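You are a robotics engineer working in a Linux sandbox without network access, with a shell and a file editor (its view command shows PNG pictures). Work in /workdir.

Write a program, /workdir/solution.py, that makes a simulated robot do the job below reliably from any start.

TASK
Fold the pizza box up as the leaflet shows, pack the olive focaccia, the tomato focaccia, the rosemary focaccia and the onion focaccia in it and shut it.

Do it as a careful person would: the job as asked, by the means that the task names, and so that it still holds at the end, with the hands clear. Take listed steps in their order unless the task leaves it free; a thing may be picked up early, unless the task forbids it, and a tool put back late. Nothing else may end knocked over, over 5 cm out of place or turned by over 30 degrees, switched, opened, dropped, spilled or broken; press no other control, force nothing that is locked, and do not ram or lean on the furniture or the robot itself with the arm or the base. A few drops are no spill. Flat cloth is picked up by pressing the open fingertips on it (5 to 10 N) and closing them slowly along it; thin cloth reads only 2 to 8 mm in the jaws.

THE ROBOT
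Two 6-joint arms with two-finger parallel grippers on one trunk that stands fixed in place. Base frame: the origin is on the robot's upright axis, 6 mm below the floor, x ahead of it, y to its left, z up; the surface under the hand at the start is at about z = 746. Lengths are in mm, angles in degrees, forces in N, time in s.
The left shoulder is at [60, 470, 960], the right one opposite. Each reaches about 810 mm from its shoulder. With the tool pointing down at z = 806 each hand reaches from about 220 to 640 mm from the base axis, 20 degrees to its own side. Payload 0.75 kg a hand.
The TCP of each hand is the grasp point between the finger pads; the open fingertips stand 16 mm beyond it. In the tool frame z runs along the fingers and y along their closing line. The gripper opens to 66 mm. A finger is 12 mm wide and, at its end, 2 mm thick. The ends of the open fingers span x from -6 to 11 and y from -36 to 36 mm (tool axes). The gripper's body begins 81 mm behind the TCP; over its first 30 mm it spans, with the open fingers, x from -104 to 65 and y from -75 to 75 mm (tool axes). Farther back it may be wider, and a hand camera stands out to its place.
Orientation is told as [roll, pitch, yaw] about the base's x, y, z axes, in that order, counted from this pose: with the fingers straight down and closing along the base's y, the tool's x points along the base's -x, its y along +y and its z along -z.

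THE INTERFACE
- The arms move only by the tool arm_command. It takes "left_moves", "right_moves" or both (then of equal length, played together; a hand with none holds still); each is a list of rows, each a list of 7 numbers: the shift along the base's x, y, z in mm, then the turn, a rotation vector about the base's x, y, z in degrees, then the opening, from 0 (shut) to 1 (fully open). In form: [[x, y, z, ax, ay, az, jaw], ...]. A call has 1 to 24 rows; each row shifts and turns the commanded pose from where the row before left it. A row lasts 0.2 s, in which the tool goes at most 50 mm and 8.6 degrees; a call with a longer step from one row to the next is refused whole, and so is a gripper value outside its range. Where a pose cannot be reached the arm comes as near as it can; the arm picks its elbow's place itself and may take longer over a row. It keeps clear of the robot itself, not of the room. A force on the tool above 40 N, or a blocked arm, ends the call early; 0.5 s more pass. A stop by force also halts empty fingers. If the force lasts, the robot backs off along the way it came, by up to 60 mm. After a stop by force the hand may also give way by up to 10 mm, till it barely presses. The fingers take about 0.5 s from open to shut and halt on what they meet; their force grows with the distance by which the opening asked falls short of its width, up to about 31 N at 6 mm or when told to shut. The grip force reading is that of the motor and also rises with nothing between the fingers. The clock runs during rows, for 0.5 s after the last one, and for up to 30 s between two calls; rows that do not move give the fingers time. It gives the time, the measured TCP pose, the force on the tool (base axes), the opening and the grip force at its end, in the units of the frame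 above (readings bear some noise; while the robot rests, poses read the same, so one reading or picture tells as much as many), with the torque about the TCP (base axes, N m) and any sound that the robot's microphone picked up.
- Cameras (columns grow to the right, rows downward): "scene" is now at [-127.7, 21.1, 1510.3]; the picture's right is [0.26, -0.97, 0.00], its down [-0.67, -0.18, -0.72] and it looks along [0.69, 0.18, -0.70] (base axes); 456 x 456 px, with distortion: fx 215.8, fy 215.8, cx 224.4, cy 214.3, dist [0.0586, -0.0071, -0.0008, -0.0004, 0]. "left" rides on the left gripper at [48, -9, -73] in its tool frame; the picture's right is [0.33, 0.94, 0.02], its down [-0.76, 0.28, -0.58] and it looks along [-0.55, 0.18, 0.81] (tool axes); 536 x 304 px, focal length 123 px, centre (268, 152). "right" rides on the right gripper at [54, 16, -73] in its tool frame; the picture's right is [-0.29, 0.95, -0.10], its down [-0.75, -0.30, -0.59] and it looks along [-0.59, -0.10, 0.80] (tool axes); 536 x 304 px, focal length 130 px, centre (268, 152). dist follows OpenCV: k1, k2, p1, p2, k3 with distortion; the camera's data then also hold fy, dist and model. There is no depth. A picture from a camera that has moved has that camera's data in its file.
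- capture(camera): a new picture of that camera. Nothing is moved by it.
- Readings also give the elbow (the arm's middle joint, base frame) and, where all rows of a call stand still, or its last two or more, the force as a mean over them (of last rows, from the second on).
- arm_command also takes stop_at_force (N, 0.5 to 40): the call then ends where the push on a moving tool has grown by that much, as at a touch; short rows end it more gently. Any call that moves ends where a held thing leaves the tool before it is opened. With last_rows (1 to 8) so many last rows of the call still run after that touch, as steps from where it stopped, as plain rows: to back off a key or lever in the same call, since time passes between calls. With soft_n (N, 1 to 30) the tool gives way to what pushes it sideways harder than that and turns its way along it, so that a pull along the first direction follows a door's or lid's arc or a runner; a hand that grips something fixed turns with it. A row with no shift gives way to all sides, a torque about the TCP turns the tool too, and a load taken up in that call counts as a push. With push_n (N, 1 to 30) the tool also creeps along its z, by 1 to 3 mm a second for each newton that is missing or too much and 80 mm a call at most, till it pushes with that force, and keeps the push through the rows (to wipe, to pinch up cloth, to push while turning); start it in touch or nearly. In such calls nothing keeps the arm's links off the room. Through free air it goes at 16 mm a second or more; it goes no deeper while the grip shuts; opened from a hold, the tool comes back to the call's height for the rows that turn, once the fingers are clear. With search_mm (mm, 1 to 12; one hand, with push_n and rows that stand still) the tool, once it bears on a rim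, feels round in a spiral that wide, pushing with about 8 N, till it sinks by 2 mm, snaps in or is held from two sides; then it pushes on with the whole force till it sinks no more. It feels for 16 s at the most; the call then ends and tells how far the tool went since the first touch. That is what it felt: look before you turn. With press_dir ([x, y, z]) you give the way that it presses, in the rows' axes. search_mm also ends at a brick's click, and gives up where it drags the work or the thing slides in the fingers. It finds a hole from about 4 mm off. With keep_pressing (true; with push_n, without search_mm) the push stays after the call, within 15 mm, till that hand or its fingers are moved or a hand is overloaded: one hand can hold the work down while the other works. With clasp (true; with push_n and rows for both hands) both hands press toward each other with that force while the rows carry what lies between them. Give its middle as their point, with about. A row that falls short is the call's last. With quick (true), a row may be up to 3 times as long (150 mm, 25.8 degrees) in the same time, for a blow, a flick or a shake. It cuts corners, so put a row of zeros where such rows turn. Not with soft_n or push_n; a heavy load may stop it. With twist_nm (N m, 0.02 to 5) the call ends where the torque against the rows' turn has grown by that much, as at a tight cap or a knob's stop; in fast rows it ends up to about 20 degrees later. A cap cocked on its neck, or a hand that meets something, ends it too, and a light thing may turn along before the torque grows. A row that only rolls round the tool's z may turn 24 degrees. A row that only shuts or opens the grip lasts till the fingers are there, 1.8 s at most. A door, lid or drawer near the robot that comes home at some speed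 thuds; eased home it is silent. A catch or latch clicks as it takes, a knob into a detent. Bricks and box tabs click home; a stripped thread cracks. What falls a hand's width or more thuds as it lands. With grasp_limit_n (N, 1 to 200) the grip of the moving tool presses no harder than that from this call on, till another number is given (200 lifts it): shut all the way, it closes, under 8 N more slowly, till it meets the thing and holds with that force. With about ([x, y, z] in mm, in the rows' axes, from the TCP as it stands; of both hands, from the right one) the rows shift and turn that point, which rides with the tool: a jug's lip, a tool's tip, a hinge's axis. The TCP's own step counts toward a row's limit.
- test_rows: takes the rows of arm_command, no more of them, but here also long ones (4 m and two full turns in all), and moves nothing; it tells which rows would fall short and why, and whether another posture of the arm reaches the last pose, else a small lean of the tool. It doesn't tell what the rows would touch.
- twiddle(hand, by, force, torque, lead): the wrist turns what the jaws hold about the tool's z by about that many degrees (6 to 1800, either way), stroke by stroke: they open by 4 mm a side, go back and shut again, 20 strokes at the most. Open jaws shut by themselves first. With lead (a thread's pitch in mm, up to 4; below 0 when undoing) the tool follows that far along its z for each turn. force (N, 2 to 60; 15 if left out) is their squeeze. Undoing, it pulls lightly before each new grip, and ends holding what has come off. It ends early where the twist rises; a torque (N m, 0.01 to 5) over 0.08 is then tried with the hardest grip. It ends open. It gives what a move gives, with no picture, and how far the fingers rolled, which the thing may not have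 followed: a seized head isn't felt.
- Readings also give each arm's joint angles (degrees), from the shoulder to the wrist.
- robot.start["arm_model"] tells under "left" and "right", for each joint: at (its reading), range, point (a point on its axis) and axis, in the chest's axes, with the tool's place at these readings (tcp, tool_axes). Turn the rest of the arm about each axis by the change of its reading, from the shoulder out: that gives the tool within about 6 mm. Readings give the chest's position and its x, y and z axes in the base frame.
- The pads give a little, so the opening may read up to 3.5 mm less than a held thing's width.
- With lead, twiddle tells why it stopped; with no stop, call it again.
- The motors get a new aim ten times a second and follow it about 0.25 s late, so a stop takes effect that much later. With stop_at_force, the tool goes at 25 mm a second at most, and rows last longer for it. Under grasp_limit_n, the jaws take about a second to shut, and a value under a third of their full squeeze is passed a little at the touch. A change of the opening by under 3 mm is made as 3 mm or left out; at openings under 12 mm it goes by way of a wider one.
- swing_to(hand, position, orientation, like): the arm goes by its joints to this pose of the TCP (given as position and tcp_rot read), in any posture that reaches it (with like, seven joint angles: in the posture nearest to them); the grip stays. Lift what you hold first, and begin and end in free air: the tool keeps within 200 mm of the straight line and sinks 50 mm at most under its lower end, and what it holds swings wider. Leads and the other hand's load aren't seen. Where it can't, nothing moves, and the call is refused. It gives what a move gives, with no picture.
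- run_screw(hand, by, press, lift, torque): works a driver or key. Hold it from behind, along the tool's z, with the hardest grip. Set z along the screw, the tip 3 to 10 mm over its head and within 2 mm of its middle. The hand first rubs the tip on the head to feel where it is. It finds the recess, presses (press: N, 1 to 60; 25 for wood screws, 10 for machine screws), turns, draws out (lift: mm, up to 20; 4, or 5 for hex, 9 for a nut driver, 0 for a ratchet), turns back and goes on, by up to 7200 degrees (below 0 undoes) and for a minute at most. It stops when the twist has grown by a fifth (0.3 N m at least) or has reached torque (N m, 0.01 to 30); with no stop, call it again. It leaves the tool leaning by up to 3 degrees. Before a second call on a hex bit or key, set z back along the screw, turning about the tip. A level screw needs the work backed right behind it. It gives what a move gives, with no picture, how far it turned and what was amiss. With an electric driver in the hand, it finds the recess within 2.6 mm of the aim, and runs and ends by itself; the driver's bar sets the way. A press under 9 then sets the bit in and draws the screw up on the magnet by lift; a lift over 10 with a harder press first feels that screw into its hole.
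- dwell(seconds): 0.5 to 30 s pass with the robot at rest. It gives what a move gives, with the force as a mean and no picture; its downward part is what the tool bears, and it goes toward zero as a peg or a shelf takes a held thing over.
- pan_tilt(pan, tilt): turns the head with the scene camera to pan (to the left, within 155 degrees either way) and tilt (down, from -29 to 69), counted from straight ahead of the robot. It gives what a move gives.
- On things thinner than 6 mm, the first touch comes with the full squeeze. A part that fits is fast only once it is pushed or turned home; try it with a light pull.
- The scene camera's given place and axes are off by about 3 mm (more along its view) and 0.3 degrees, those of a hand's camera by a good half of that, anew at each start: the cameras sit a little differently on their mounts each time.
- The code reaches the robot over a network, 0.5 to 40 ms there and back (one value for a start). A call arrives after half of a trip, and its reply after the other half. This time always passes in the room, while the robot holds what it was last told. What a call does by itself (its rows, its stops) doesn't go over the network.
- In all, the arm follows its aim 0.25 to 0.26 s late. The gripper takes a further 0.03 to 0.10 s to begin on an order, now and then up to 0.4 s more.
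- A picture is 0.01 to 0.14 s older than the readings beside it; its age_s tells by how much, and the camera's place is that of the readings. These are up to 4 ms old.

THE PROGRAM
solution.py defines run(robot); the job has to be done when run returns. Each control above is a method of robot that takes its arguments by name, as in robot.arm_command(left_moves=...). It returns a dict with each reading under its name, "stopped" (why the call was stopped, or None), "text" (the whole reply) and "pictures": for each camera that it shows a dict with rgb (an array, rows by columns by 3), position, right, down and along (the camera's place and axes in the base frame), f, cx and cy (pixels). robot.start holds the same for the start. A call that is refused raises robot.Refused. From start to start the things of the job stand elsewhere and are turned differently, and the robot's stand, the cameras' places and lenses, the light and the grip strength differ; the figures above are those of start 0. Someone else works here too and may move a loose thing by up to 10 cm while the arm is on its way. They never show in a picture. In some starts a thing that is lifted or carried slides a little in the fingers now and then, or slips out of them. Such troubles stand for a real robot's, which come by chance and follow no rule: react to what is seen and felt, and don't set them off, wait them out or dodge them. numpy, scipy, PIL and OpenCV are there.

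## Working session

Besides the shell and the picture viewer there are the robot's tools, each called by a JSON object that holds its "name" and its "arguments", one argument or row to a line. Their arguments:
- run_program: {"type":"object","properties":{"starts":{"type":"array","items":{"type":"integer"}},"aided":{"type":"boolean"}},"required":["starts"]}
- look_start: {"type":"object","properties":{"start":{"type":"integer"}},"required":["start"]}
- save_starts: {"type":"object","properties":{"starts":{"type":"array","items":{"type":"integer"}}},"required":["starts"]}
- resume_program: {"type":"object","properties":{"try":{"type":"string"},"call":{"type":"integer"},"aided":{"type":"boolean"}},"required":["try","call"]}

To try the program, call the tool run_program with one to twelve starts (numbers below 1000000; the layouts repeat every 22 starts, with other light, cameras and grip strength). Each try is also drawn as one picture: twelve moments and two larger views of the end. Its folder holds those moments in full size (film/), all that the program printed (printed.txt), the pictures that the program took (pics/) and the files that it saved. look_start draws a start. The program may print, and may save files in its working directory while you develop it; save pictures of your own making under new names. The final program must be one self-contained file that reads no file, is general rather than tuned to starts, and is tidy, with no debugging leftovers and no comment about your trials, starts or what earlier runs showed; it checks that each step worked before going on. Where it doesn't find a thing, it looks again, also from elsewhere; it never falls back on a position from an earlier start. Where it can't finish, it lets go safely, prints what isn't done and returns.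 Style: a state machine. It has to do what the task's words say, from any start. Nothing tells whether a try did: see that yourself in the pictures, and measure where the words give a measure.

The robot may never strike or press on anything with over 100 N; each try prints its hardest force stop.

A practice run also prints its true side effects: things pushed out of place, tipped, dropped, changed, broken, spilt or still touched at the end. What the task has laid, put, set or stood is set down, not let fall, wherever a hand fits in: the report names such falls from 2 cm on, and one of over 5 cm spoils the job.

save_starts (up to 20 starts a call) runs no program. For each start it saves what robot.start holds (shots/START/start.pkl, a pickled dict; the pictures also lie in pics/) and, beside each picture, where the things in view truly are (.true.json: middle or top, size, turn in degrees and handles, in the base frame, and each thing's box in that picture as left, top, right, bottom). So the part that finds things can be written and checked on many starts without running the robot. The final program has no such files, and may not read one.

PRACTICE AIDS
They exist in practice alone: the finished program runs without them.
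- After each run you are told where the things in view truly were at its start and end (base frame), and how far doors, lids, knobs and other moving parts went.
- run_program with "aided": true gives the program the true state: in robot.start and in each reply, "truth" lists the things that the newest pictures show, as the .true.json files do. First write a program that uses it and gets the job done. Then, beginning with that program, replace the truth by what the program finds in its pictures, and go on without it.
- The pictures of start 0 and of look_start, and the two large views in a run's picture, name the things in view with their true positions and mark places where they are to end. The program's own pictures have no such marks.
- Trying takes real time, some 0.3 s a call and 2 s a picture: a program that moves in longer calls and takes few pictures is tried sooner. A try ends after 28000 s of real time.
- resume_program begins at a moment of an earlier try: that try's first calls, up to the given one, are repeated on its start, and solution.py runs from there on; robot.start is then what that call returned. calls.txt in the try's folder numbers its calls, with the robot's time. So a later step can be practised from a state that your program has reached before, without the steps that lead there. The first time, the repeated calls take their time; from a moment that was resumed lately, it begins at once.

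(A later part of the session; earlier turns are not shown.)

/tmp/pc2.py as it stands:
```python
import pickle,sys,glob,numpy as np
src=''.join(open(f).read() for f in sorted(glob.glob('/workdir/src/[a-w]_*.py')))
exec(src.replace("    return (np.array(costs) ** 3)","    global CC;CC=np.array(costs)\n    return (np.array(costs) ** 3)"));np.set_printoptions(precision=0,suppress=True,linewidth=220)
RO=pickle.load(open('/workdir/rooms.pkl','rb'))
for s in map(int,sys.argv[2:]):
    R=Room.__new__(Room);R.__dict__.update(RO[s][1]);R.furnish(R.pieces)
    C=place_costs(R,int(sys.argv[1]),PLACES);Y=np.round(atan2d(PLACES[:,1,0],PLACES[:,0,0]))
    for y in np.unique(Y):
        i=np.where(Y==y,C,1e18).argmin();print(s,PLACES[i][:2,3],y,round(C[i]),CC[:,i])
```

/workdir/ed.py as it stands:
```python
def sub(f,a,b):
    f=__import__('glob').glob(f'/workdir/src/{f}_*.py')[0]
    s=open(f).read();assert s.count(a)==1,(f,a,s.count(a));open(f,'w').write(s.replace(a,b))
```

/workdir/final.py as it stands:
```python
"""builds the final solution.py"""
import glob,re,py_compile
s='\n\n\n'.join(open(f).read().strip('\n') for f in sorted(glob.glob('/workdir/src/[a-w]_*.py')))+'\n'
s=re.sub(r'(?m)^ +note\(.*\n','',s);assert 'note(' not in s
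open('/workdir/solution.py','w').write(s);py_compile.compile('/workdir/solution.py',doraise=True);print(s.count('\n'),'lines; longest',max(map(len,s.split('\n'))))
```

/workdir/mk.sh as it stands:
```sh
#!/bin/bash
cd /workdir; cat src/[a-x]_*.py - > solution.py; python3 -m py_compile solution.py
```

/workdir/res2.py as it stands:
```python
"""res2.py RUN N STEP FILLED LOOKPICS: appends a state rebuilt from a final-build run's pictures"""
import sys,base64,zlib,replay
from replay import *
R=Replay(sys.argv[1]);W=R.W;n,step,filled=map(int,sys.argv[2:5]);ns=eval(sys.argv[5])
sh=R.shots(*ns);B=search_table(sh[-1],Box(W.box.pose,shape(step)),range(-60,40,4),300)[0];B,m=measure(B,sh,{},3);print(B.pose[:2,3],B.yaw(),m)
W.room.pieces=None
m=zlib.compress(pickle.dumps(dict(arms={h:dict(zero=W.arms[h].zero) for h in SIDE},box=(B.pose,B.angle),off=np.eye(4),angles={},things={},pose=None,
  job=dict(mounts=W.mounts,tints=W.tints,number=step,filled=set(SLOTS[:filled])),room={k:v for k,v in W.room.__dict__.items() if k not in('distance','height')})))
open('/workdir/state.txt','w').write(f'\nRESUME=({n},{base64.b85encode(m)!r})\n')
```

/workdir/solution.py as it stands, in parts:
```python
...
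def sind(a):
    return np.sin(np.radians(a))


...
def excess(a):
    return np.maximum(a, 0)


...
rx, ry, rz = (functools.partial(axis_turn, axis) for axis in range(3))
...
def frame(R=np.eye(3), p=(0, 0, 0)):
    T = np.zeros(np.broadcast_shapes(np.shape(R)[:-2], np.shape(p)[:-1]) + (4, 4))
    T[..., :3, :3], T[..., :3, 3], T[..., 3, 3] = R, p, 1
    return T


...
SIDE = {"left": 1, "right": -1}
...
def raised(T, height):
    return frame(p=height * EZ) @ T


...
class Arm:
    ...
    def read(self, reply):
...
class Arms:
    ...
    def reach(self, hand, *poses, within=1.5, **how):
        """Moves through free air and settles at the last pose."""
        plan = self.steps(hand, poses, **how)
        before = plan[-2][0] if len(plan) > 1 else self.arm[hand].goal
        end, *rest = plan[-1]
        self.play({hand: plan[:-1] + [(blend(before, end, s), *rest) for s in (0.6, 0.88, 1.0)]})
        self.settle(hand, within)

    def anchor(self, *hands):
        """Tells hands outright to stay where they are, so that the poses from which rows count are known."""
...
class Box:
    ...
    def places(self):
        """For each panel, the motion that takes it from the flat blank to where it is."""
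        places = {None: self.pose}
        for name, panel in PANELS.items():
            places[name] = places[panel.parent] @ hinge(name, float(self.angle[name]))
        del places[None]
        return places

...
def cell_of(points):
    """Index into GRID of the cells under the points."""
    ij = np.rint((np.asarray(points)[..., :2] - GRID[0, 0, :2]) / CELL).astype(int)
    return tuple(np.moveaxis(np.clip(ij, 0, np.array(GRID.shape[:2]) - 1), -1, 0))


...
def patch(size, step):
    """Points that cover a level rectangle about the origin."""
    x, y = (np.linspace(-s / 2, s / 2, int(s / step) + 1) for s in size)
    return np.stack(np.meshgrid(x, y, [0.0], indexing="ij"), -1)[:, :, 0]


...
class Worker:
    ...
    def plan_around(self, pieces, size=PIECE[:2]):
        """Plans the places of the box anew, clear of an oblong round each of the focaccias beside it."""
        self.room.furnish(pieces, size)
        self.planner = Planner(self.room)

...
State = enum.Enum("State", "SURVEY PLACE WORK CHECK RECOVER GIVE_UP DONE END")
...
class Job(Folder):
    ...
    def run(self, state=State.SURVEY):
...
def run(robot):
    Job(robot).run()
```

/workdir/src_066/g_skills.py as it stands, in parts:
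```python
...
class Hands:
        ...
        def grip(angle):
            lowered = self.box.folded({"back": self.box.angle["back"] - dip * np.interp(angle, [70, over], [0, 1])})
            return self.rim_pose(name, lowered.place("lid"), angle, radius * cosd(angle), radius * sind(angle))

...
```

View /workdir/pics/m.png

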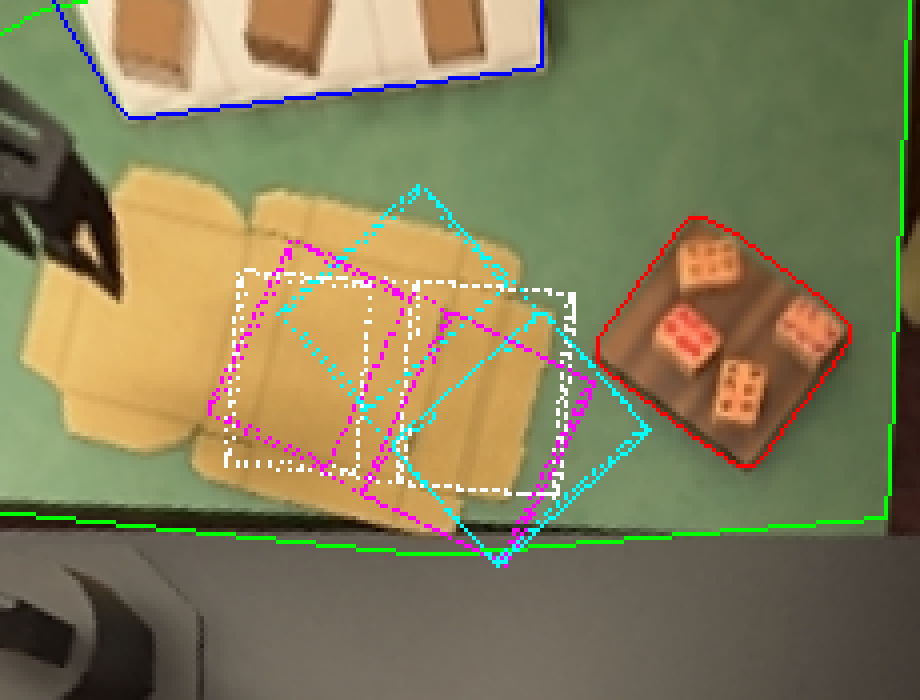

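```bash
cd /workdir; python3 - <<'E'
from ed import sub
sub('h','''    return (np.array(costs) ** 3).sum(0) / 50 + 20 * places[:, 1, 0] ** 2
''','''    skew = np.abs(places[:, 1, 0])
    costs.append(150 * excess(skew - sind(20)) * bool(box.angle["back"]))
    return (np.array(costs) ** 3).sum(0) / 50 + 20 * skew ** 2
''')
sub('j','''    def grasp(self, grip):
''','''    def straddle(self, grip):
        """Lowers the open fingers round a focaccia; if they are stopped, the board is taken to lie under it."""
        self.arms.reach("right", raised(grip, 26), speed=8)
        try:
            self.arms.reach("right", grip, speed=8)
        except Trouble:
            self.room.board[cell_of(grip[:3, 3] + patch((70, 70), 2))] = True
            raise

    def grasp(self, grip):
''')
sub('j','''        arms.reach("right", raised(grip, 26), speed=8)
        arms.reach("right", grip, speed=8)
        back = arm.pose
''','''        self.straddle(grip)
        back = arm.pose
''')
E
python3 /tmp/pc2.py 13 176 | sort -k5 -n | head -13; python3 res2.py 143_176 595 13 0 "(636,637,638)"; ./mk.sh <<'E'

def trial():
    QUIET[0]=1
    A.anchor(*SIDE)
    J.plan_around([frame(rz(y),[x,yy,770]) for x,yy,y in ((342,-114,-11),(394,-64,48),(465,-84,-84),(404,-181,-129))])
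    J.run(State.PLACE)
E
cat state.txt >> solution.py
```

```text
176 [310. 112.] 0.0 1135 [36. 15. 13.  7.  0. 14.  0.  0.  0.]
176 [300.  98.] 6.0 1884 [26. 27.  9. 11.  0. 34. 25.  0.  0.]
176 [320. 112.] -36.0 1977 [17. 30.  4. 22.  0. 16. 12.  8. 37.]
176 [310. 112.] -30.0 2070 [16. 23.  4. 39.  0. 14. 21. 16. 24.]
176 [310. 126.] -18.0 2160 [32. 26.  9. 36.  0. 15. 14. 12.  0.]
176 [320. 126.] -24.0 2175 [32. 33.  9. 22.  0. 30.  8.  6. 10.]
176 [310. 126.] -12.0 2260 [37. 25. 12. 29.  0. 25.  9.  8.  0.]
176 [310.  98.] 12.0 2351 [37.  6. 17.  0.  0. 10. 39.  0.  0.]
176 [310. 126.] -6.0 2571 [46. 25. 17. 21.  0.  8.  2.  0.  0.]
176 [320.  98.] -42.0 3526 [ 8. 24.  1. 14.  0. 34. 12.  8. 49.]
176 [320.  98.] -48.0 5254 [ 7. 29.  1. 18.  0. 23. 11.  8. 60.]
176 [310.  84.] 18.0 5956 [32.  3. 15.  0.  0. 31. 62.  8.  0.]
176 [350.  42.] 24.0 8977 [26.  0. 23.  1.  1. 70. 42.  0. 10.]
[322.4 102.4] -47.03478493555232 0.4867490222989839
```

{"name": "resume_program", "arguments": {
  "try": "143_start176",
  "call": 595,
  "aided": true
}}

```text
start 176: the program ran to its end; ended at 1790 s after 338 calls; force stops 1, the hardest at 45 N; side effects: none; picture: runs/144_start176/film.png
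truly, at the start (base frame, mm): pizza box middle [386.0, 265.0, 748.0], turned -14.0 degrees; olive focaccia middle [342.0, -114.0, 770.0], turned -11.0 degrees; pizza box inside top [387.0, 267.0, 749.0], turned -14.0 degrees; tomato focaccia middle [394.0, -64.0, 770.0], turned 48.0 degrees; rosemary focaccia middle [465.0, -84.0, 770.0], turned -84.0 degrees; onion focaccia middle [404.0, -181.0, 770.0], turned -129.0 degrees; serving board middle [404.0, -99.0, 753.0], turned 144.0 degrees; pizza box inner wall middle [348.0, 110.0, 748.0], turned to -0.0 degrees (shut 90.0, open 0.0); pizza box wall top middle [354.0, 136.0, 748.0], turned to -0.0 degrees (shut 90.0, open 0.0); pizza box front wall middle [361.0, 163.0, 748.0], turned to -0.0 degrees (shut 90.0, open 0.0); pizza box left front ear middle [239.0, 191.0, 748.0], turned to -0.0 degrees (shut 90.0, open 0.0); pizza box left side middle [264.0, 295.0, 748.0], turned to 0.0 degrees (shut 90.0, open 0.0); pizza box right front ear middle [483.0, 131.0, 748.0], turned to -0.0 degrees (shut 90.0, open 0.0); pizza box right side middle [508.0, 235.0, 748.0], turned to 0.0 degrees (shut 90.0, open 0.0); pizza box back wall middle [412.0, 368.0, 748.0], turned to -0.0 degrees (shut 90.0, open 0.0); pizza box left back ear middle [290.0, 397.0, 748.0], turned to 0.0 degrees (shut 90.0, open 0.0)
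truly, at the end (base frame, mm): pizza box middle [380.0, 127.0, 748.0], turned -2.0 degrees; pizza box wall top middle [378.0, 49.0, 796.0], turned to 90.5 degrees (shut 90.0, open 0.0); pizza box lid flap middle [378.0, 57.0, 779.0], turned to 87.8 degrees (shut 90.0, open 0.0); pizza box front wall middle [378.0, 45.0, 772.0], turned to 89.4 degrees (shut 90.0, open 0.0); pizza box inner wall middle [378.0, 52.0, 772.0], turned to 88.6 degrees (shut 90.0, open 0.0); pizza box lid middle [381.0, 134.0, 797.0], turned to 91.7 degrees (shut 90.0, open 0.0); pizza box left lid wing middle [287.0, 134.0, 779.0], turned to 100.9 degrees (shut 90.0, open 0.0); pizza box left side middle [279.0, 130.0, 772.0], turned to 90.2 degrees (shut 90.0, open 0.0); pizza box back wall middle [383.0, 210.0, 772.0], turned to 87.4 degrees (shut 90.0, open 0.0); serving board middle [395.0, -139.0, 753.0], turned 169.0 degrees; pizza box right side middle [482.0, 124.0, 772.0], turned to 89.5 degrees (shut 90.0, open 0.0)
truly, parts that move: pizza box inner wall turns from 90 (shut) to 0 (open) degrees: -0 at the start, -0 to 108.3 on the way, 88.6 at the end; pizza box wall top turns from 90 (shut) to 0 (open) degrees: -0 at the start, -0 to 118.8 on the way, 90.5 at the end; pizza box front wall turns from 90 (shut) to 0 (open) degrees: -0 at the start, -0.1 to 90.8 on the way, 89.4 at the end; pizza box left front ear turns from 90 (shut) to 0 (open) degrees: -0 at the start, -32.7 to 153.5 on the way, 89.6 at the end; pizza box left side turns from 90 (shut) to 0 (open) degrees: 0 at the start, 0 to 149.7 on the way, 90.2 at the end; pizza box right front ear turns from 90 (shut) to 0 (open) degrees: -0 at the start, -6.9 to 147.6 on the way, 89.6 at the end; pizza box right side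 turns from 90 (shut) to 0 (open) degrees: 0 at the start, 0 to 139.4 on the way, 89.5 at the end; pizza box back wall turns from 90 (shut) to 0 (open) degrees: -0 at the start, -1.6 to 90.6 on the way, 87.4 at the end
#653 TROUBLE stopped in row 1 (right hand): the force on the tool passed its limit at 45 N (the reading [306 108]y0
Starting over with packing the focaccias because stopped in row 1 (right hand): the force on the tool passed its limit at 45 N (the readings are from after the stop); the commanded pose is now the measured one.
#745 TROUBLE the focaccia has slid in the fingers [302 112]y0
Starting over with packing the focaccias because the focaccia has slid in the fingers.
The box is folded, holds the four focaccias and is shut.
['#933 DID 14 shut_lid [380 127]y-2 back=87 fbe=90 flap=88 lid=92']
```

```bash
cd /workdir && python3 final.py && cp solution.py final_145.py && rm -rf src_145 && cp -r src src_145 && wc solution.py && python3 -c "import ast;ast.parse(open('solution.py').read())" && grep -n "open(\|note(\|truth" solution.py | head
```

```text
2099 lines; longest 148
  2099  13164 106403 solution.py
```

{"name": "run_program", "arguments": {
  "starts": [198,242,173,174,175,177,178,180,181,182,183,184]
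}}

```text
start 198: the program ran to its end; ended at 1855 s after 936 calls; force stops 0; side effects: none; picture: runs/145_start198/film.png
truly, at the start (base frame, mm): pizza box middle [386.0, 265.0, 748.0], turned -14.0 degrees; olive focaccia middle [342.0, -114.0, 770.0], turned -11.0 degrees; pizza box inside top [387.0, 267.0, 749.0], turned -14.0 degrees; tomato focaccia middle [394.0, -64.0, 770.0], turned 48.0 degrees; rosemary focaccia middle [465.0, -85.0, 770.0], turned -84.0 degrees; onion focaccia middle [404.0, -181.0, 770.0], turned -129.0 degrees; pizza box front wall middle [361.0, 162.0, 748.0], turned to -0.0 degrees (shut 90.0, open 0.0); pizza box wall top middle [355.0, 136.0, 748.0], turned to -0.0 degrees (shut 90.0, open 0.0); pizza box inner wall middle [348.0, 110.0, 748.0], turned to -0.0 degrees (shut 90.0, open 0.0); pizza box right front ear middle [483.0, 131.0, 748.0], turned to -0.0 degrees (shut 90.0, open 0.0); pizza box left front ear middle [239.0, 191.0, 748.0], turned to -0.0 degrees (shut 90.0, open 0.0); pizza box right side middle [508.0, 235.0, 748.0], turned to 0.0 degrees (shut 90.0, open 0.0); pizza box left side middle [264.0, 295.0, 748.0], turned to 0.0 degrees (shut 90.0, open 0.0); pizza box back wall middle [412.0, 368.0, 748.0], turned to -0.0 degrees (shut 90.0, open 0.0); serving board middle [404.0, -99.0, 753.0], turned 144.0 degrees; pizza box right back ear middle [533.0, 337.0, 748.0], turned to 0.0 degrees (shut 90.0, open 0.0)
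truly, at the end (base frame, mm): pizza box middle [380.0, 125.0, 748.0], turned -2.0 degrees; pizza box wall top middle [376.0, 47.0, 796.0], turned to 91.2 degrees (shut 90.0, open 0.0); pizza box lid flap middle [377.0, 55.0, 779.0], turned to 87.9 degrees (shut 90.0, open 0.0); pizza box front wall middle [376.0, 44.0, 772.0], turned to 89.4 degrees (shut 90.0, open 0.0); pizza box left lid wing middle [286.0, 133.0, 779.0], turned to 100.5 degrees (shut 90.0, open 0.0); pizza box lid middle [380.0, 132.0, 797.0], turned to 91.5 degrees (shut 90.0, open 0.0); pizza box left side middle [278.0, 129.0, 772.0], turned to 90.6 degrees (shut 90.0, open 0.0); serving board middle [406.0, -98.0, 753.0], turned 144.0 degrees; pizza box back wall middle [383.0, 208.0, 772.0], turned to 87.4 degrees (shut 90.0, open 0.0); pizza box right side middle [481.0, 121.0, 772.0], turned to 89.6 degrees (shut 90.0, open 0.0)
truly, parts that move: pizza box front wall turns from 90 (shut) to 0 (open) degrees: -0 at the start, -0 to 90.8 on the way, 89.4 at the end; pizza box wall top turns from 90 (shut) to 0 (open) degrees: -0 at the start, -0 to 126.1 on the way, 91.2 at the end; pizza box inner wall turns from 90 (shut) to 0 (open) degrees: -0 at the start, -0 to 109.2 on the way, 88 at the end; pizza box right front ear turns from 90 (shut) to 0 (open) degrees: -0 at the start, -8.7 to 151.4 on the way, 89.6 at the end; pizza box left front ear turns from 90 (shut) to 0 (open) degrees: -0 at the start, -32.9 to 152.2 on the way, 89.6 at the end; pizza box right side turns from 90 (shut) to 0 (open) degrees: 0 at the start, 0 to 140.3 on the way, 89.6 at the end; pizza box left side turns from 90 (shut) to 0 (open) degrees: 0 at the start, 0 to 149.8 on the way, 90.6 at the end;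 pizza box back wall turns from 90 (shut) to 0 (open) degrees: -0 at the start, -1.7 to 90.7 on the way, 87.4 at the end
Starting over with raising the far side because the finger slipped off the far side.
Starting over with raising the far side because the finger slipped off the far side.
Starting over with creasing the front wall because stopped in row 5 (left hand): the held thing left the tool; the commanded pose is now the measured one.
The box is folded, holds the four focaccias and is shut.

start 242: the program ran to its end; ended at 1614 s after 813 calls; force stops 0; side effects: none; picture: runs/145_start242/film.png
truly, at the start (base frame, mm): pizza box middle [386.0, 265.0, 748.0], turned -14.0 degrees; olive focaccia middle [342.0, -114.0, 770.0], turned -11.0 degrees; pizza box inside top [387.0, 267.0, 749.0], turned -14.0 degrees; tomato focaccia middle [394.0, -64.0, 770.0], turned 48.0 degrees; rosemary focaccia middle [465.0, -85.0, 770.0], turned -84.0 degrees; onion focaccia middle [404.0, -181.0, 770.0], turned -129.0 degrees; pizza box front wall middle [361.0, 162.0, 748.0], turned to -0.0 degrees (shut 90.0, open 0.0); pizza box wall top middle [355.0, 136.0, 748.0], turned to -0.0 degrees (shut 90.0, open 0.0); serving board middle [404.0, -99.0, 753.0], turned 144.0 degrees; pizza box inner wall middle [348.0, 110.0, 748.0], turned to -0.0 degrees (shut 90.0, open 0.0); pizza box right front ear middle [483.0, 131.0, 748.0], turned to -0.0 degrees (shut 90.0, open 0.0); pizza box left front ear middle [239.0, 191.0, 748.0], turned to -0.0 degrees (shut 90.0, open 0.0); pizza box right side middle [508.0, 235.0, 748.0], turned to 0.0 degrees (shut 90.0, open 0.0); pizza box left side middle [264.0, 295.0, 748.0], turned to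 0.0 degrees (shut 90.0, open 0.0); pizza box back wall middle [412.0, 368.0, 748.0], turned to -0.0 degrees (shut 90.0, open 0.0); pizza box right back ear middle [533.0, 337.0, 748.0], turned to 0.0 degrees (shut 90.0, open 0.0)
truly, at the end (base frame, mm): pizza box middle [379.0, 144.0, 748.0], turned -2.0 degrees; pizza box wall top middle [377.0, 66.0, 796.0], turned to 90.0 degrees (shut 90.0, open 0.0); pizza box lid flap middle [377.0, 74.0, 782.0], turned to 88.8 degrees (shut 90.0, open 0.0); pizza box front wall middle [377.0, 62.0, 772.0], turned to 89.4 degrees (shut 90.0, open 0.0); pizza box left lid wing middle [285.0, 150.0, 781.0], turned to 100.4 degrees (shut 90.0, open 0.0); pizza box lid middle [379.0, 151.0, 799.0], turned to 90.5 degrees (shut 90.0, open 0.0); pizza box left side middle [277.0, 147.0, 772.0], turned to 89.6 degrees (shut 90.0, open 0.0); pizza box left back ear middle [306.0, 223.0, 772.0], turned to 92.1 degrees (shut 90.0, open 0.0); pizza box back wall middle [381.0, 227.0, 772.0], turned to 87.5 degrees (shut 90.0, open 0.0); serving board middle [403.0, -103.0, 753.0], turned 144.0 degrees; pizza box right side middle [481.0, 141.0, 772.0], turned to 89.6 degrees (shut 90.0, open 0.0)
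truly, parts that move: pizza box front wall turns from 90 (shut) to 0 (open) degrees: -0 at the start, -0.1 to 91.1 on the way, 89.4 at the end; pizza box wall top turns from 90 (shut) to 0 (open) degrees: -0 at the start, -0 to 112.5 on the way, 90 at the end; pizza box inner wall turns from 90 (shut) to 0 (open) degrees: -0 at the start, -0 to 109.2 on the way, 89.2 at the end; pizza box right front ear turns from 90 (shut) to 0 (open) degrees: -0 at the start, -8.5 to 143.4 on the way, 89.6 at the end; pizza box left front ear turns from 90 (shut) to 0 (open) degrees: -0 at the start, -36.7 to 148.1 on the way, 89.6 at the end; pizza box right side turns from 90 (shut) to 0 (open) degrees: 0 at the start, 0 to 140.2 on the way, 89.6 at the end; pizza box left side turns from 90 (shut) to 0 (open) degrees: 0 at the start, 0 to 150.8 on the way, 89.6 at the end; pizza box back wall turns from 90 (shut) to 0 (open) degrees: -0 at the start, -1.5 to 90.7 on the way, 87.5 at the end
Starting over with raising the near side because the finger slipped off the near side.
The box is folded, holds the four focaccias and is shut.

start 173: the program ran to its end; ended at 1309 s after 654 calls; force stops 0; side effects: none; picture: runs/145_start173/film.png
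truly, at the start (base frame, mm): pizza box middle [335.0, 178.0, 749.0], turned -4.0 degrees; olive focaccia middle [460.0, -281.0, 771.0], turned 31.0 degrees; pizza box inside top [335.0, 179.0, 751.0], turned -4.0 degrees; tomato focaccia middle [435.0, -188.0, 771.0], turned 46.0 degrees; rosemary focaccia middle [351.0, -283.0, 771.0], turned -12.0 degrees; onion focaccia middle [352.0, -193.0, 771.0], turned 7.0 degrees; serving board middle [400.0, -246.0, 754.0], turned -172.0 degrees; pizza box inner wall middle [323.0, 18.0, 749.0], turned to -0.0 degrees (shut 90.0, open 0.0); pizza box wall top middle [325.0, 45.0, 749.0], turned to -0.0 degrees (shut 90.0, open 0.0); pizza box front wall middle [327.0, 72.0, 749.0], turned to -0.0 degrees (shut 90.0, open 0.0); pizza box left front ear middle [202.0, 80.0, 749.0], turned to -0.0 degrees (shut 90.0, open 0.0); pizza box right front ear middle [452.0, 61.0, 749.0], turned to -0.0 degrees (shut 90.0, open 0.0); pizza box left side middle [209.0, 187.0, 749.0], turned to 0.0 degrees (shut 90.0, open 0.0); pizza box right side middle [460.0, 168.0, 749.0], turned to 0.0 degrees (shut 90.0, open 0.0); pizza box back wall middle [343.0, 283.0, 749.0], turned to -0.0 degrees (shut 90.0, open 0.0); pizza box left back ear middle [217.0, 292.0, 749.0], turned to 0.0 degrees (shut 90.0, open 0.0)
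truly, at the end (base frame, mm): pizza box wall top middle [384.0, -78.0, 797.0], turned to 89.6 degrees (shut 90.0, open 0.0); pizza box front wall middle [384.0, -81.0, 773.0], turned to 89.4 degrees (shut 90.0, open 0.0); pizza box inner wall middle [384.0, -74.0, 774.0], turned to 89.6 degrees (shut 90.0, open 0.0); pizza box lid flap middle [384.0, -69.0, 771.0], turned to 84.8 degrees (shut 90.0, open 0.0); pizza box left side middle [280.0, -3.0, 773.0], turned to 91.5 degrees (shut 90.0, open 0.0); pizza box left lid wing middle [287.0, 2.0, 775.0], turned to 99.4 degrees (shut 90.0, open 0.0); pizza box lid middle [381.0, 8.0, 794.0], turned to 94.9 degrees (shut 90.0, open 0.0); serving board middle [399.0, -245.0, 754.0], turned -171.0 degrees; pizza box back wall middle [378.0, 83.0, 773.0], turned to 87.6 degrees (shut 90.0, open 0.0); pizza box right side middle [482.0, 5.0, 773.0], turned to 89.6 degrees (shut 90.0, open 0.0); leaflet middle [672.0, 105.0, 880.0], turned -76.0 degrees
truly, parts that move: pizza box inner wall turns from 90 (shut) to 0 (open) degrees: -0 at the start, -0 to 109.5 on the way, 89.6 at the end; pizza box wall top turns from 90 (shut) to 0 (open) degrees: -0 at the start, -0 to 121 on the way, 89.6 at the end; pizza box front wall turns from 90 (shut) to 0 (open) degrees: -0 at the start, -0 to 91.2 on the way, 89.4 at the end; pizza box left front ear turns from 90 (shut) to 0 (open) degrees: -0 at the start, -26.7 to 156.9 on the way, 89.6 at the end; pizza box right front ear turns from 90 (shut) to 0 (open) degrees: -0 at the start, -6.7 to 147.6 on the way, 89.6 at the end; pizza box left side turns from 90 (shut) to 0 (open) degrees: 0 at the start, 0 to 147.7 on the way, 91.5 at the end; pizza box right side turns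 from 90 (shut) to 0 (open) degrees: 0 at the start, 0 to 139.2 on the way, 89.6 at the end; pizza box back wall turns from 90 (shut) to 0 (open) degrees: -0 at the start, -1.7 to 90.7 on the way, 87.6 at the end
The box is folded, holds the four focaccias and is shut.

start 174: the program ran to its end; ended at 1324 s after 676 calls; force stops 0; side effects: none; picture: runs/145_start174/film.png
truly, at the start (base frame, mm): pizza box middle [388.0, 48.0, 737.0], turned -1.0 degrees; olive focaccia middle [295.0, -323.0, 758.0], turned -96.0 degrees; pizza box inside top [388.0, 49.0, 738.0], turned -1.0 degrees; tomato focaccia middle [346.0, -236.0, 758.0], turned -102.0 degrees; rosemary focaccia middle [368.0, -342.0, 758.0], turned 90.0 degrees; onion focaccia middle [452.0, -270.0, 758.0], turned -172.0 degrees; pizza box front wall middle [386.0, -58.0, 737.0], turned to -0.0 degrees (shut 90.0, open 0.0); pizza box wall top middle [385.0, -85.0, 737.0], turned to -0.0 degrees (shut 90.0, open 0.0); pizza box left side middle [262.0, 50.0, 737.0], turned to 0.0 degrees (shut 90.0, open 0.0); pizza box left front ear middle [260.0, -57.0, 737.0], turned to -0.0 degrees (shut 90.0, open 0.0); pizza box inner wall middle [385.0, -112.0, 737.0], turned to -0.0 degrees (shut 90.0, open 0.0); serving board middle [365.0, -292.0, 742.0], turned -119.0 degrees; pizza box back wall middle [390.0, 153.0, 737.0], turned to -0.0 degrees (shut 90.0, open 0.0); pizza box right side middle [513.0, 45.0, 737.0], turned to 0.0 degrees (shut 90.0, open 0.0); pizza box right front ear middle [511.0, -62.0, 737.0], turned to -0.0 degrees (shut 90.0, open 0.0); pizza box left back ear middle [264.0, 155.0, 737.0], turned to 0.0 degrees (shut 90.0, open 0.0)
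truly, at the end (base frame, mm): pizza box wall top middle [389.0, -83.0, 785.0], turned to 92.8 degrees (shut 90.0, open 0.0); pizza box front wall middle [389.0, -87.0, 761.0], turned to 89.4 degrees (shut 90.0, open 0.0); pizza box inner wall middle [389.0, -79.0, 761.0], turned to 86.3 degrees (shut 90.0, open 0.0); pizza box lid flap middle [390.0, -75.0, 759.0], turned to 85.6 degrees (shut 90.0, open 0.0); pizza box left lid wing middle [301.0, 5.0, 763.0], turned to 100.7 degrees (shut 90.0, open 0.0); pizza box left side middle [293.0, 2.0, 761.0], turned to 89.8 degrees (shut 90.0, open 0.0); pizza box lid middle [394.0, 2.0, 782.0], turned to 94.2 degrees (shut 90.0, open 0.0); pizza box back wall middle [399.0, 77.0, 761.0], turned to 88.1 degrees (shut 90.0, open 0.0); serving board middle [365.0, -292.0, 742.0], turned -119.0 degrees; pizza box right side middle [495.0, -11.0, 761.0], turned to 89.6 degrees (shut 90.0, open 0.0)
truly, parts that move: pizza box front wall turns from 90 (shut) to 0 (open) degrees: -0 at the start, -0 to 91.4 on the way, 89.4 at the end; pizza box wall top turns from 90 (shut) to 0 (open) degrees: -0 at the start, -0 to 122.6 on the way, 92.8 at the end; pizza box left side turns from 90 (shut) to 0 (open) degrees: 0 at the start, 0 to 146.6 on the way, 89.8 at the end; pizza box left front ear turns from 90 (shut) to 0 (open) degrees: -0 at the start, -23.6 to 148.5 on the way, 89.6 at the end; pizza box inner wall turns from 90 (shut) to 0 (open) degrees: -0 at the start, -0 to 109.5 on the way, 86.3 at the end; pizza box back wall turns from 90 (shut) to 0 (open) degrees: -0 at the start, -1.4 to 90.7 on the way, 88.1 at the end; pizza box right side turns from 90 (shut) to 0 (open) degrees: 0 at the start, 0 to 143.6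 on the way, 89.6 at the end; pizza box right front ear turns from 90 (shut) to 0 (open) degrees: -0 at the start, -16.2 to 147 on the way, 89.6 at the end
Starting over with folding in the far wing because the far wing did not fold flat.
The box is folded, holds the four focaccias and is shut.

start 175: the program ran to its end; ended at 1264 s after 657 calls; force stops 0; side effects: none; picture: runs/145_start175/film.png
truly, at the start (base frame, mm): pizza box middle [362.0, 92.0, 750.0], turned 25.0 degrees; olive focaccia middle [476.0, -354.0, 770.0], turned 71.0 degrees; pizza box inside top [361.0, 94.0, 751.0], turned 25.0 degrees; tomato focaccia middle [543.0, -282.0, 770.0], turned -81.0 degrees; rosemary focaccia middle [481.0, -219.0, 770.0], turned -15.0 degrees; onion focaccia middle [401.0, -275.0, 770.0], turned 47.0 degrees; pizza box front wall middle [407.0, -3.0, 750.0], turned to -0.0 degrees (shut 90.0, open 0.0); pizza box wall top middle [419.0, -28.0, 750.0], turned to -0.0 degrees (shut 90.0, open 0.0); pizza box left front ear middle [294.0, -58.0, 750.0], turned to -0.0 degrees (shut 90.0, open 0.0); pizza box inner wall middle [430.0, -52.0, 750.0], turned to 0.0 degrees (shut 90.0, open 0.0); pizza box left side middle [248.0, 39.0, 750.0], turned to 0.0 degrees (shut 90.0, open 0.0); pizza box right front ear middle [521.0, 49.0, 750.0], turned to -0.0 degrees (shut 90.0, open 0.0); serving board middle [480.0, -288.0, 754.0], turned 48.0 degrees; pizza box back wall middle [317.0, 188.0, 750.0], turned to -0.0 degrees (shut 90.0, open 0.0); pizza box right side middle [476.0, 146.0, 750.0], turned to 0.0 degrees (shut 90.0, open 0.0); pizza box left back ear middle [204.0, 134.0, 750.0], turned to 0.0 degrees (shut 90.0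, open 0.0)
truly, at the end (base frame, mm): pizza box middle [393.0, 14.0, 750.0], turned -2.0 degrees; pizza box inside top [393.0, 16.0, 751.0], turned -2.0 degrees; pizza box wall top middle [390.0, -64.0, 798.0], turned to 90.6 degrees (shut 90.0, open 0.0); pizza box front wall middle [390.0, -68.0, 774.0], turned to 89.4 degrees (shut 90.0, open 0.0); pizza box inner wall middle [390.0, -60.0, 774.0], turned to 88.5 degrees (shut 90.0, open 0.0); pizza box lid flap middle [390.0, -56.0, 771.0], turned to 84.8 degrees (shut 90.0, open 0.0); pizza box left side middle [291.0, 18.0, 774.0], turned to 89.6 degrees (shut 90.0, open 0.0); pizza box left lid wing middle [299.0, 22.0, 776.0], turned to 100.5 degrees (shut 90.0, open 0.0); pizza box lid middle [393.0, 21.0, 794.0], turned to 94.9 degrees (shut 90.0, open 0.0); pizza box left back ear middle [321.0, 95.0, 774.0], turned to 89.4 degrees (shut 90.0, open 0.0); pizza box back wall middle [395.0, 97.0, 774.0], turned to 87.6 degrees (shut 90.0, open 0.0); pizza box right side middle [494.0, 11.0, 774.0], turned to 89.6 degrees (shut 90.0, open 0.0); serving board middle [480.0, -288.0, 754.0], turned 48.0 degrees; leaflet middle [712.0, 22.0, 881.0], turned -90.0 degrees
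truly, parts that move: pizza box front wall turns from 90 (shut) to 0 (open) degrees: -0 at the start, -0 to 91.2 on the way, 89.4 at the end; pizza box wall top turns from 90 (shut) to 0 (open) degrees: -0 at the start, -0 to 120.1 on the way, 90.6 at the end; pizza box left front ear turns from 90 (shut) to 0 (open) degrees: -0 at the start, -26.3 to 151.9 on the way, 89.6 at the end; pizza box inner wall turns from 90 (shut) to 0 (open) degrees: 0 at the start, 0 to 108.9 on the way, 88.5 at the end; pizza box left side turns from 90 (shut) to 0 (open) degrees: 0 at the start, 0 to 147.6 on the way, 89.6 at the end; pizza box right front ear turns from 90 (shut) to 0 (open) degrees: -0 at the start, -17.6 to 147.1 on the way, 89.6 at the end; pizza box back wall turns from 90 (shut) to 0 (open) degrees: -0 at the start, -1.4 to 90.7 on the way, 87.6 at the end; pizza box right side turns from 90 (shut) to 0 (open) degrees: 0 at the start, 0 to 144.2 on the way, 89.6 at the end
The box is folded, holds the four focaccias and is shut.

start 177: the program ran to its end; ended at 1729 s after 874 calls; force stops 0; side effects: none; picture: runs/145_start177/film.png
truly, at the start (base frame, mm): pizza box middle [329.0, 178.0, 740.0], turned -3.0 degrees; olive focaccia middle [541.0, -69.0, 762.0], turned 117.0 degrees; pizza box inside top [329.0, 180.0, 742.0], turned -3.0 degrees; tomato focaccia middle [457.0, -201.0, 762.0], turned 95.0 degrees; rosemary focaccia middle [576.0, -173.0, 762.0], turned 74.0 degrees; onion focaccia middle [447.0, -108.0, 762.0], turned -21.0 degrees; pizza box right side middle [454.0, 171.0, 740.0], turned to 0.0 degrees (shut 90.0, open 0.0); pizza box front wall middle [323.0, 73.0, 740.0], turned to -0.0 degrees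 (shut 90.0, open 0.0); pizza box back wall middle [334.0, 284.0, 740.0], turned to -0.0 degrees (shut 90.0, open 0.0); pizza box right back ear middle [460.0, 276.0, 740.0], turned to 0.0 degrees (shut 90.0, open 0.0); pizza box right front ear middle [448.0, 64.0, 740.0], turned to -0.0 degrees (shut 90.0, open 0.0); pizza box wall top middle [321.0, 45.0, 740.0], turned to -0.0 degrees (shut 90.0, open 0.0); pizza box inner wall middle [320.0, 19.0, 740.0], turned to -0.0 degrees (shut 90.0, open 0.0); pizza box left side middle [203.0, 185.0, 740.0], turned to 0.0 degrees (shut 90.0, open 0.0); pizza box left back ear middle [209.0, 290.0, 740.0], turned to 0.0 degrees (shut 90.0, open 0.0); pizza box lid middle [340.0, 384.0, 740.0], turned to 0.0 degrees (shut 90.0, open 0.0)
truly, at the end (base frame, mm): pizza box middle [384.0, 74.0, 740.0], turned -2.0 degrees; pizza box wall top middle [381.0, -5.0, 788.0], turned to 89.1 degrees (shut 90.0, open 0.0); pizza box front wall middle [381.0, -8.0, 764.0], turned to 89.4 degrees (shut 90.0, open 0.0); pizza box inner wall middle [381.0, -1.0, 765.0], turned to 90.1 degrees (shut 90.0, open 0.0); pizza box lid flap middle [381.0, 4.0, 764.0], turned to 85.5 degrees (shut 90.0, open 0.0); pizza box left lid wing middle [291.0, 82.0, 768.0], turned to 100.4 degrees (shut 90.0, open 0.0); pizza box lid middle [384.0, 81.0, 786.0], turned to 94.2 degrees (shut 90.0, open 0.0); pizza box left side middle [282.0, 78.0, 764.0], turned to 89.6 degrees (shut 90.0, open 0.0); pizza box left back ear middle [312.0, 155.0, 764.0], turned to 89.4 degrees (shut 90.0, open 0.0); pizza box back wall middle [387.0, 156.0, 764.0], turned to 87.5 degrees (shut 90.0, open 0.0); pizza box right side middle [486.0, 70.0, 764.0], turned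 to 89.6 degrees (shut 90.0, open 0.0); serving board middle [505.0, -144.0, 745.0], turned -65.0 degrees; leaflet middle [655.0, 289.0, 871.0], turned -85.0 degrees
truly, parts that move: pizza box right side turns from 90 (shut) to 0 (open) degrees: 0 at the start, 0 to 141.8 on the way, 89.6 at the end; pizza box front wall turns from 90 (shut) to 0 (open) degrees: -0 at the start, -0.1 to 90.9 on the way, 89.4 at the end; pizza box back wall turns from 90 (shut) to 0 (open) degrees: -0 at the start, -1.4 to 90.7 on the way, 87.5 at the end; pizza box right back ear turns from 90 (shut) to 0 (open) degrees: 0 at the start, -12.1 to 160.2 on the way, 89.4 at the end; pizza box right front ear turns from 90 (shut) to 0 (open) degrees: -0 at the start, -11.9 to 152.7 on the way, 89.6 at the end; pizza box wall top turns from 90 (shut) to 0 (open) degrees: -0 at the start, -0 to 119.7 on the way, 89.1 at the end; pizza box inner wall turns from 90 (shut) to 0 (open) degrees: -0 at the start, -0 to 108.5 on the way, 90.1 at the end; pizza box left side turns from 90 (shut) to 0 (open) degrees: 0 at the start, 0 to 148.3 on the way, 89.6 at the end
Starting over with raising the near side because the finger slipped off the near side.
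Starting over with raising the near side because the finger slipped off the near side.
The box is folded, holds the four focaccias and is shut.

start 178: the program ran to its end; ended at 1501 s after 761 calls; force stops 0; side effects: none; picture: runs/145_start178/film.png
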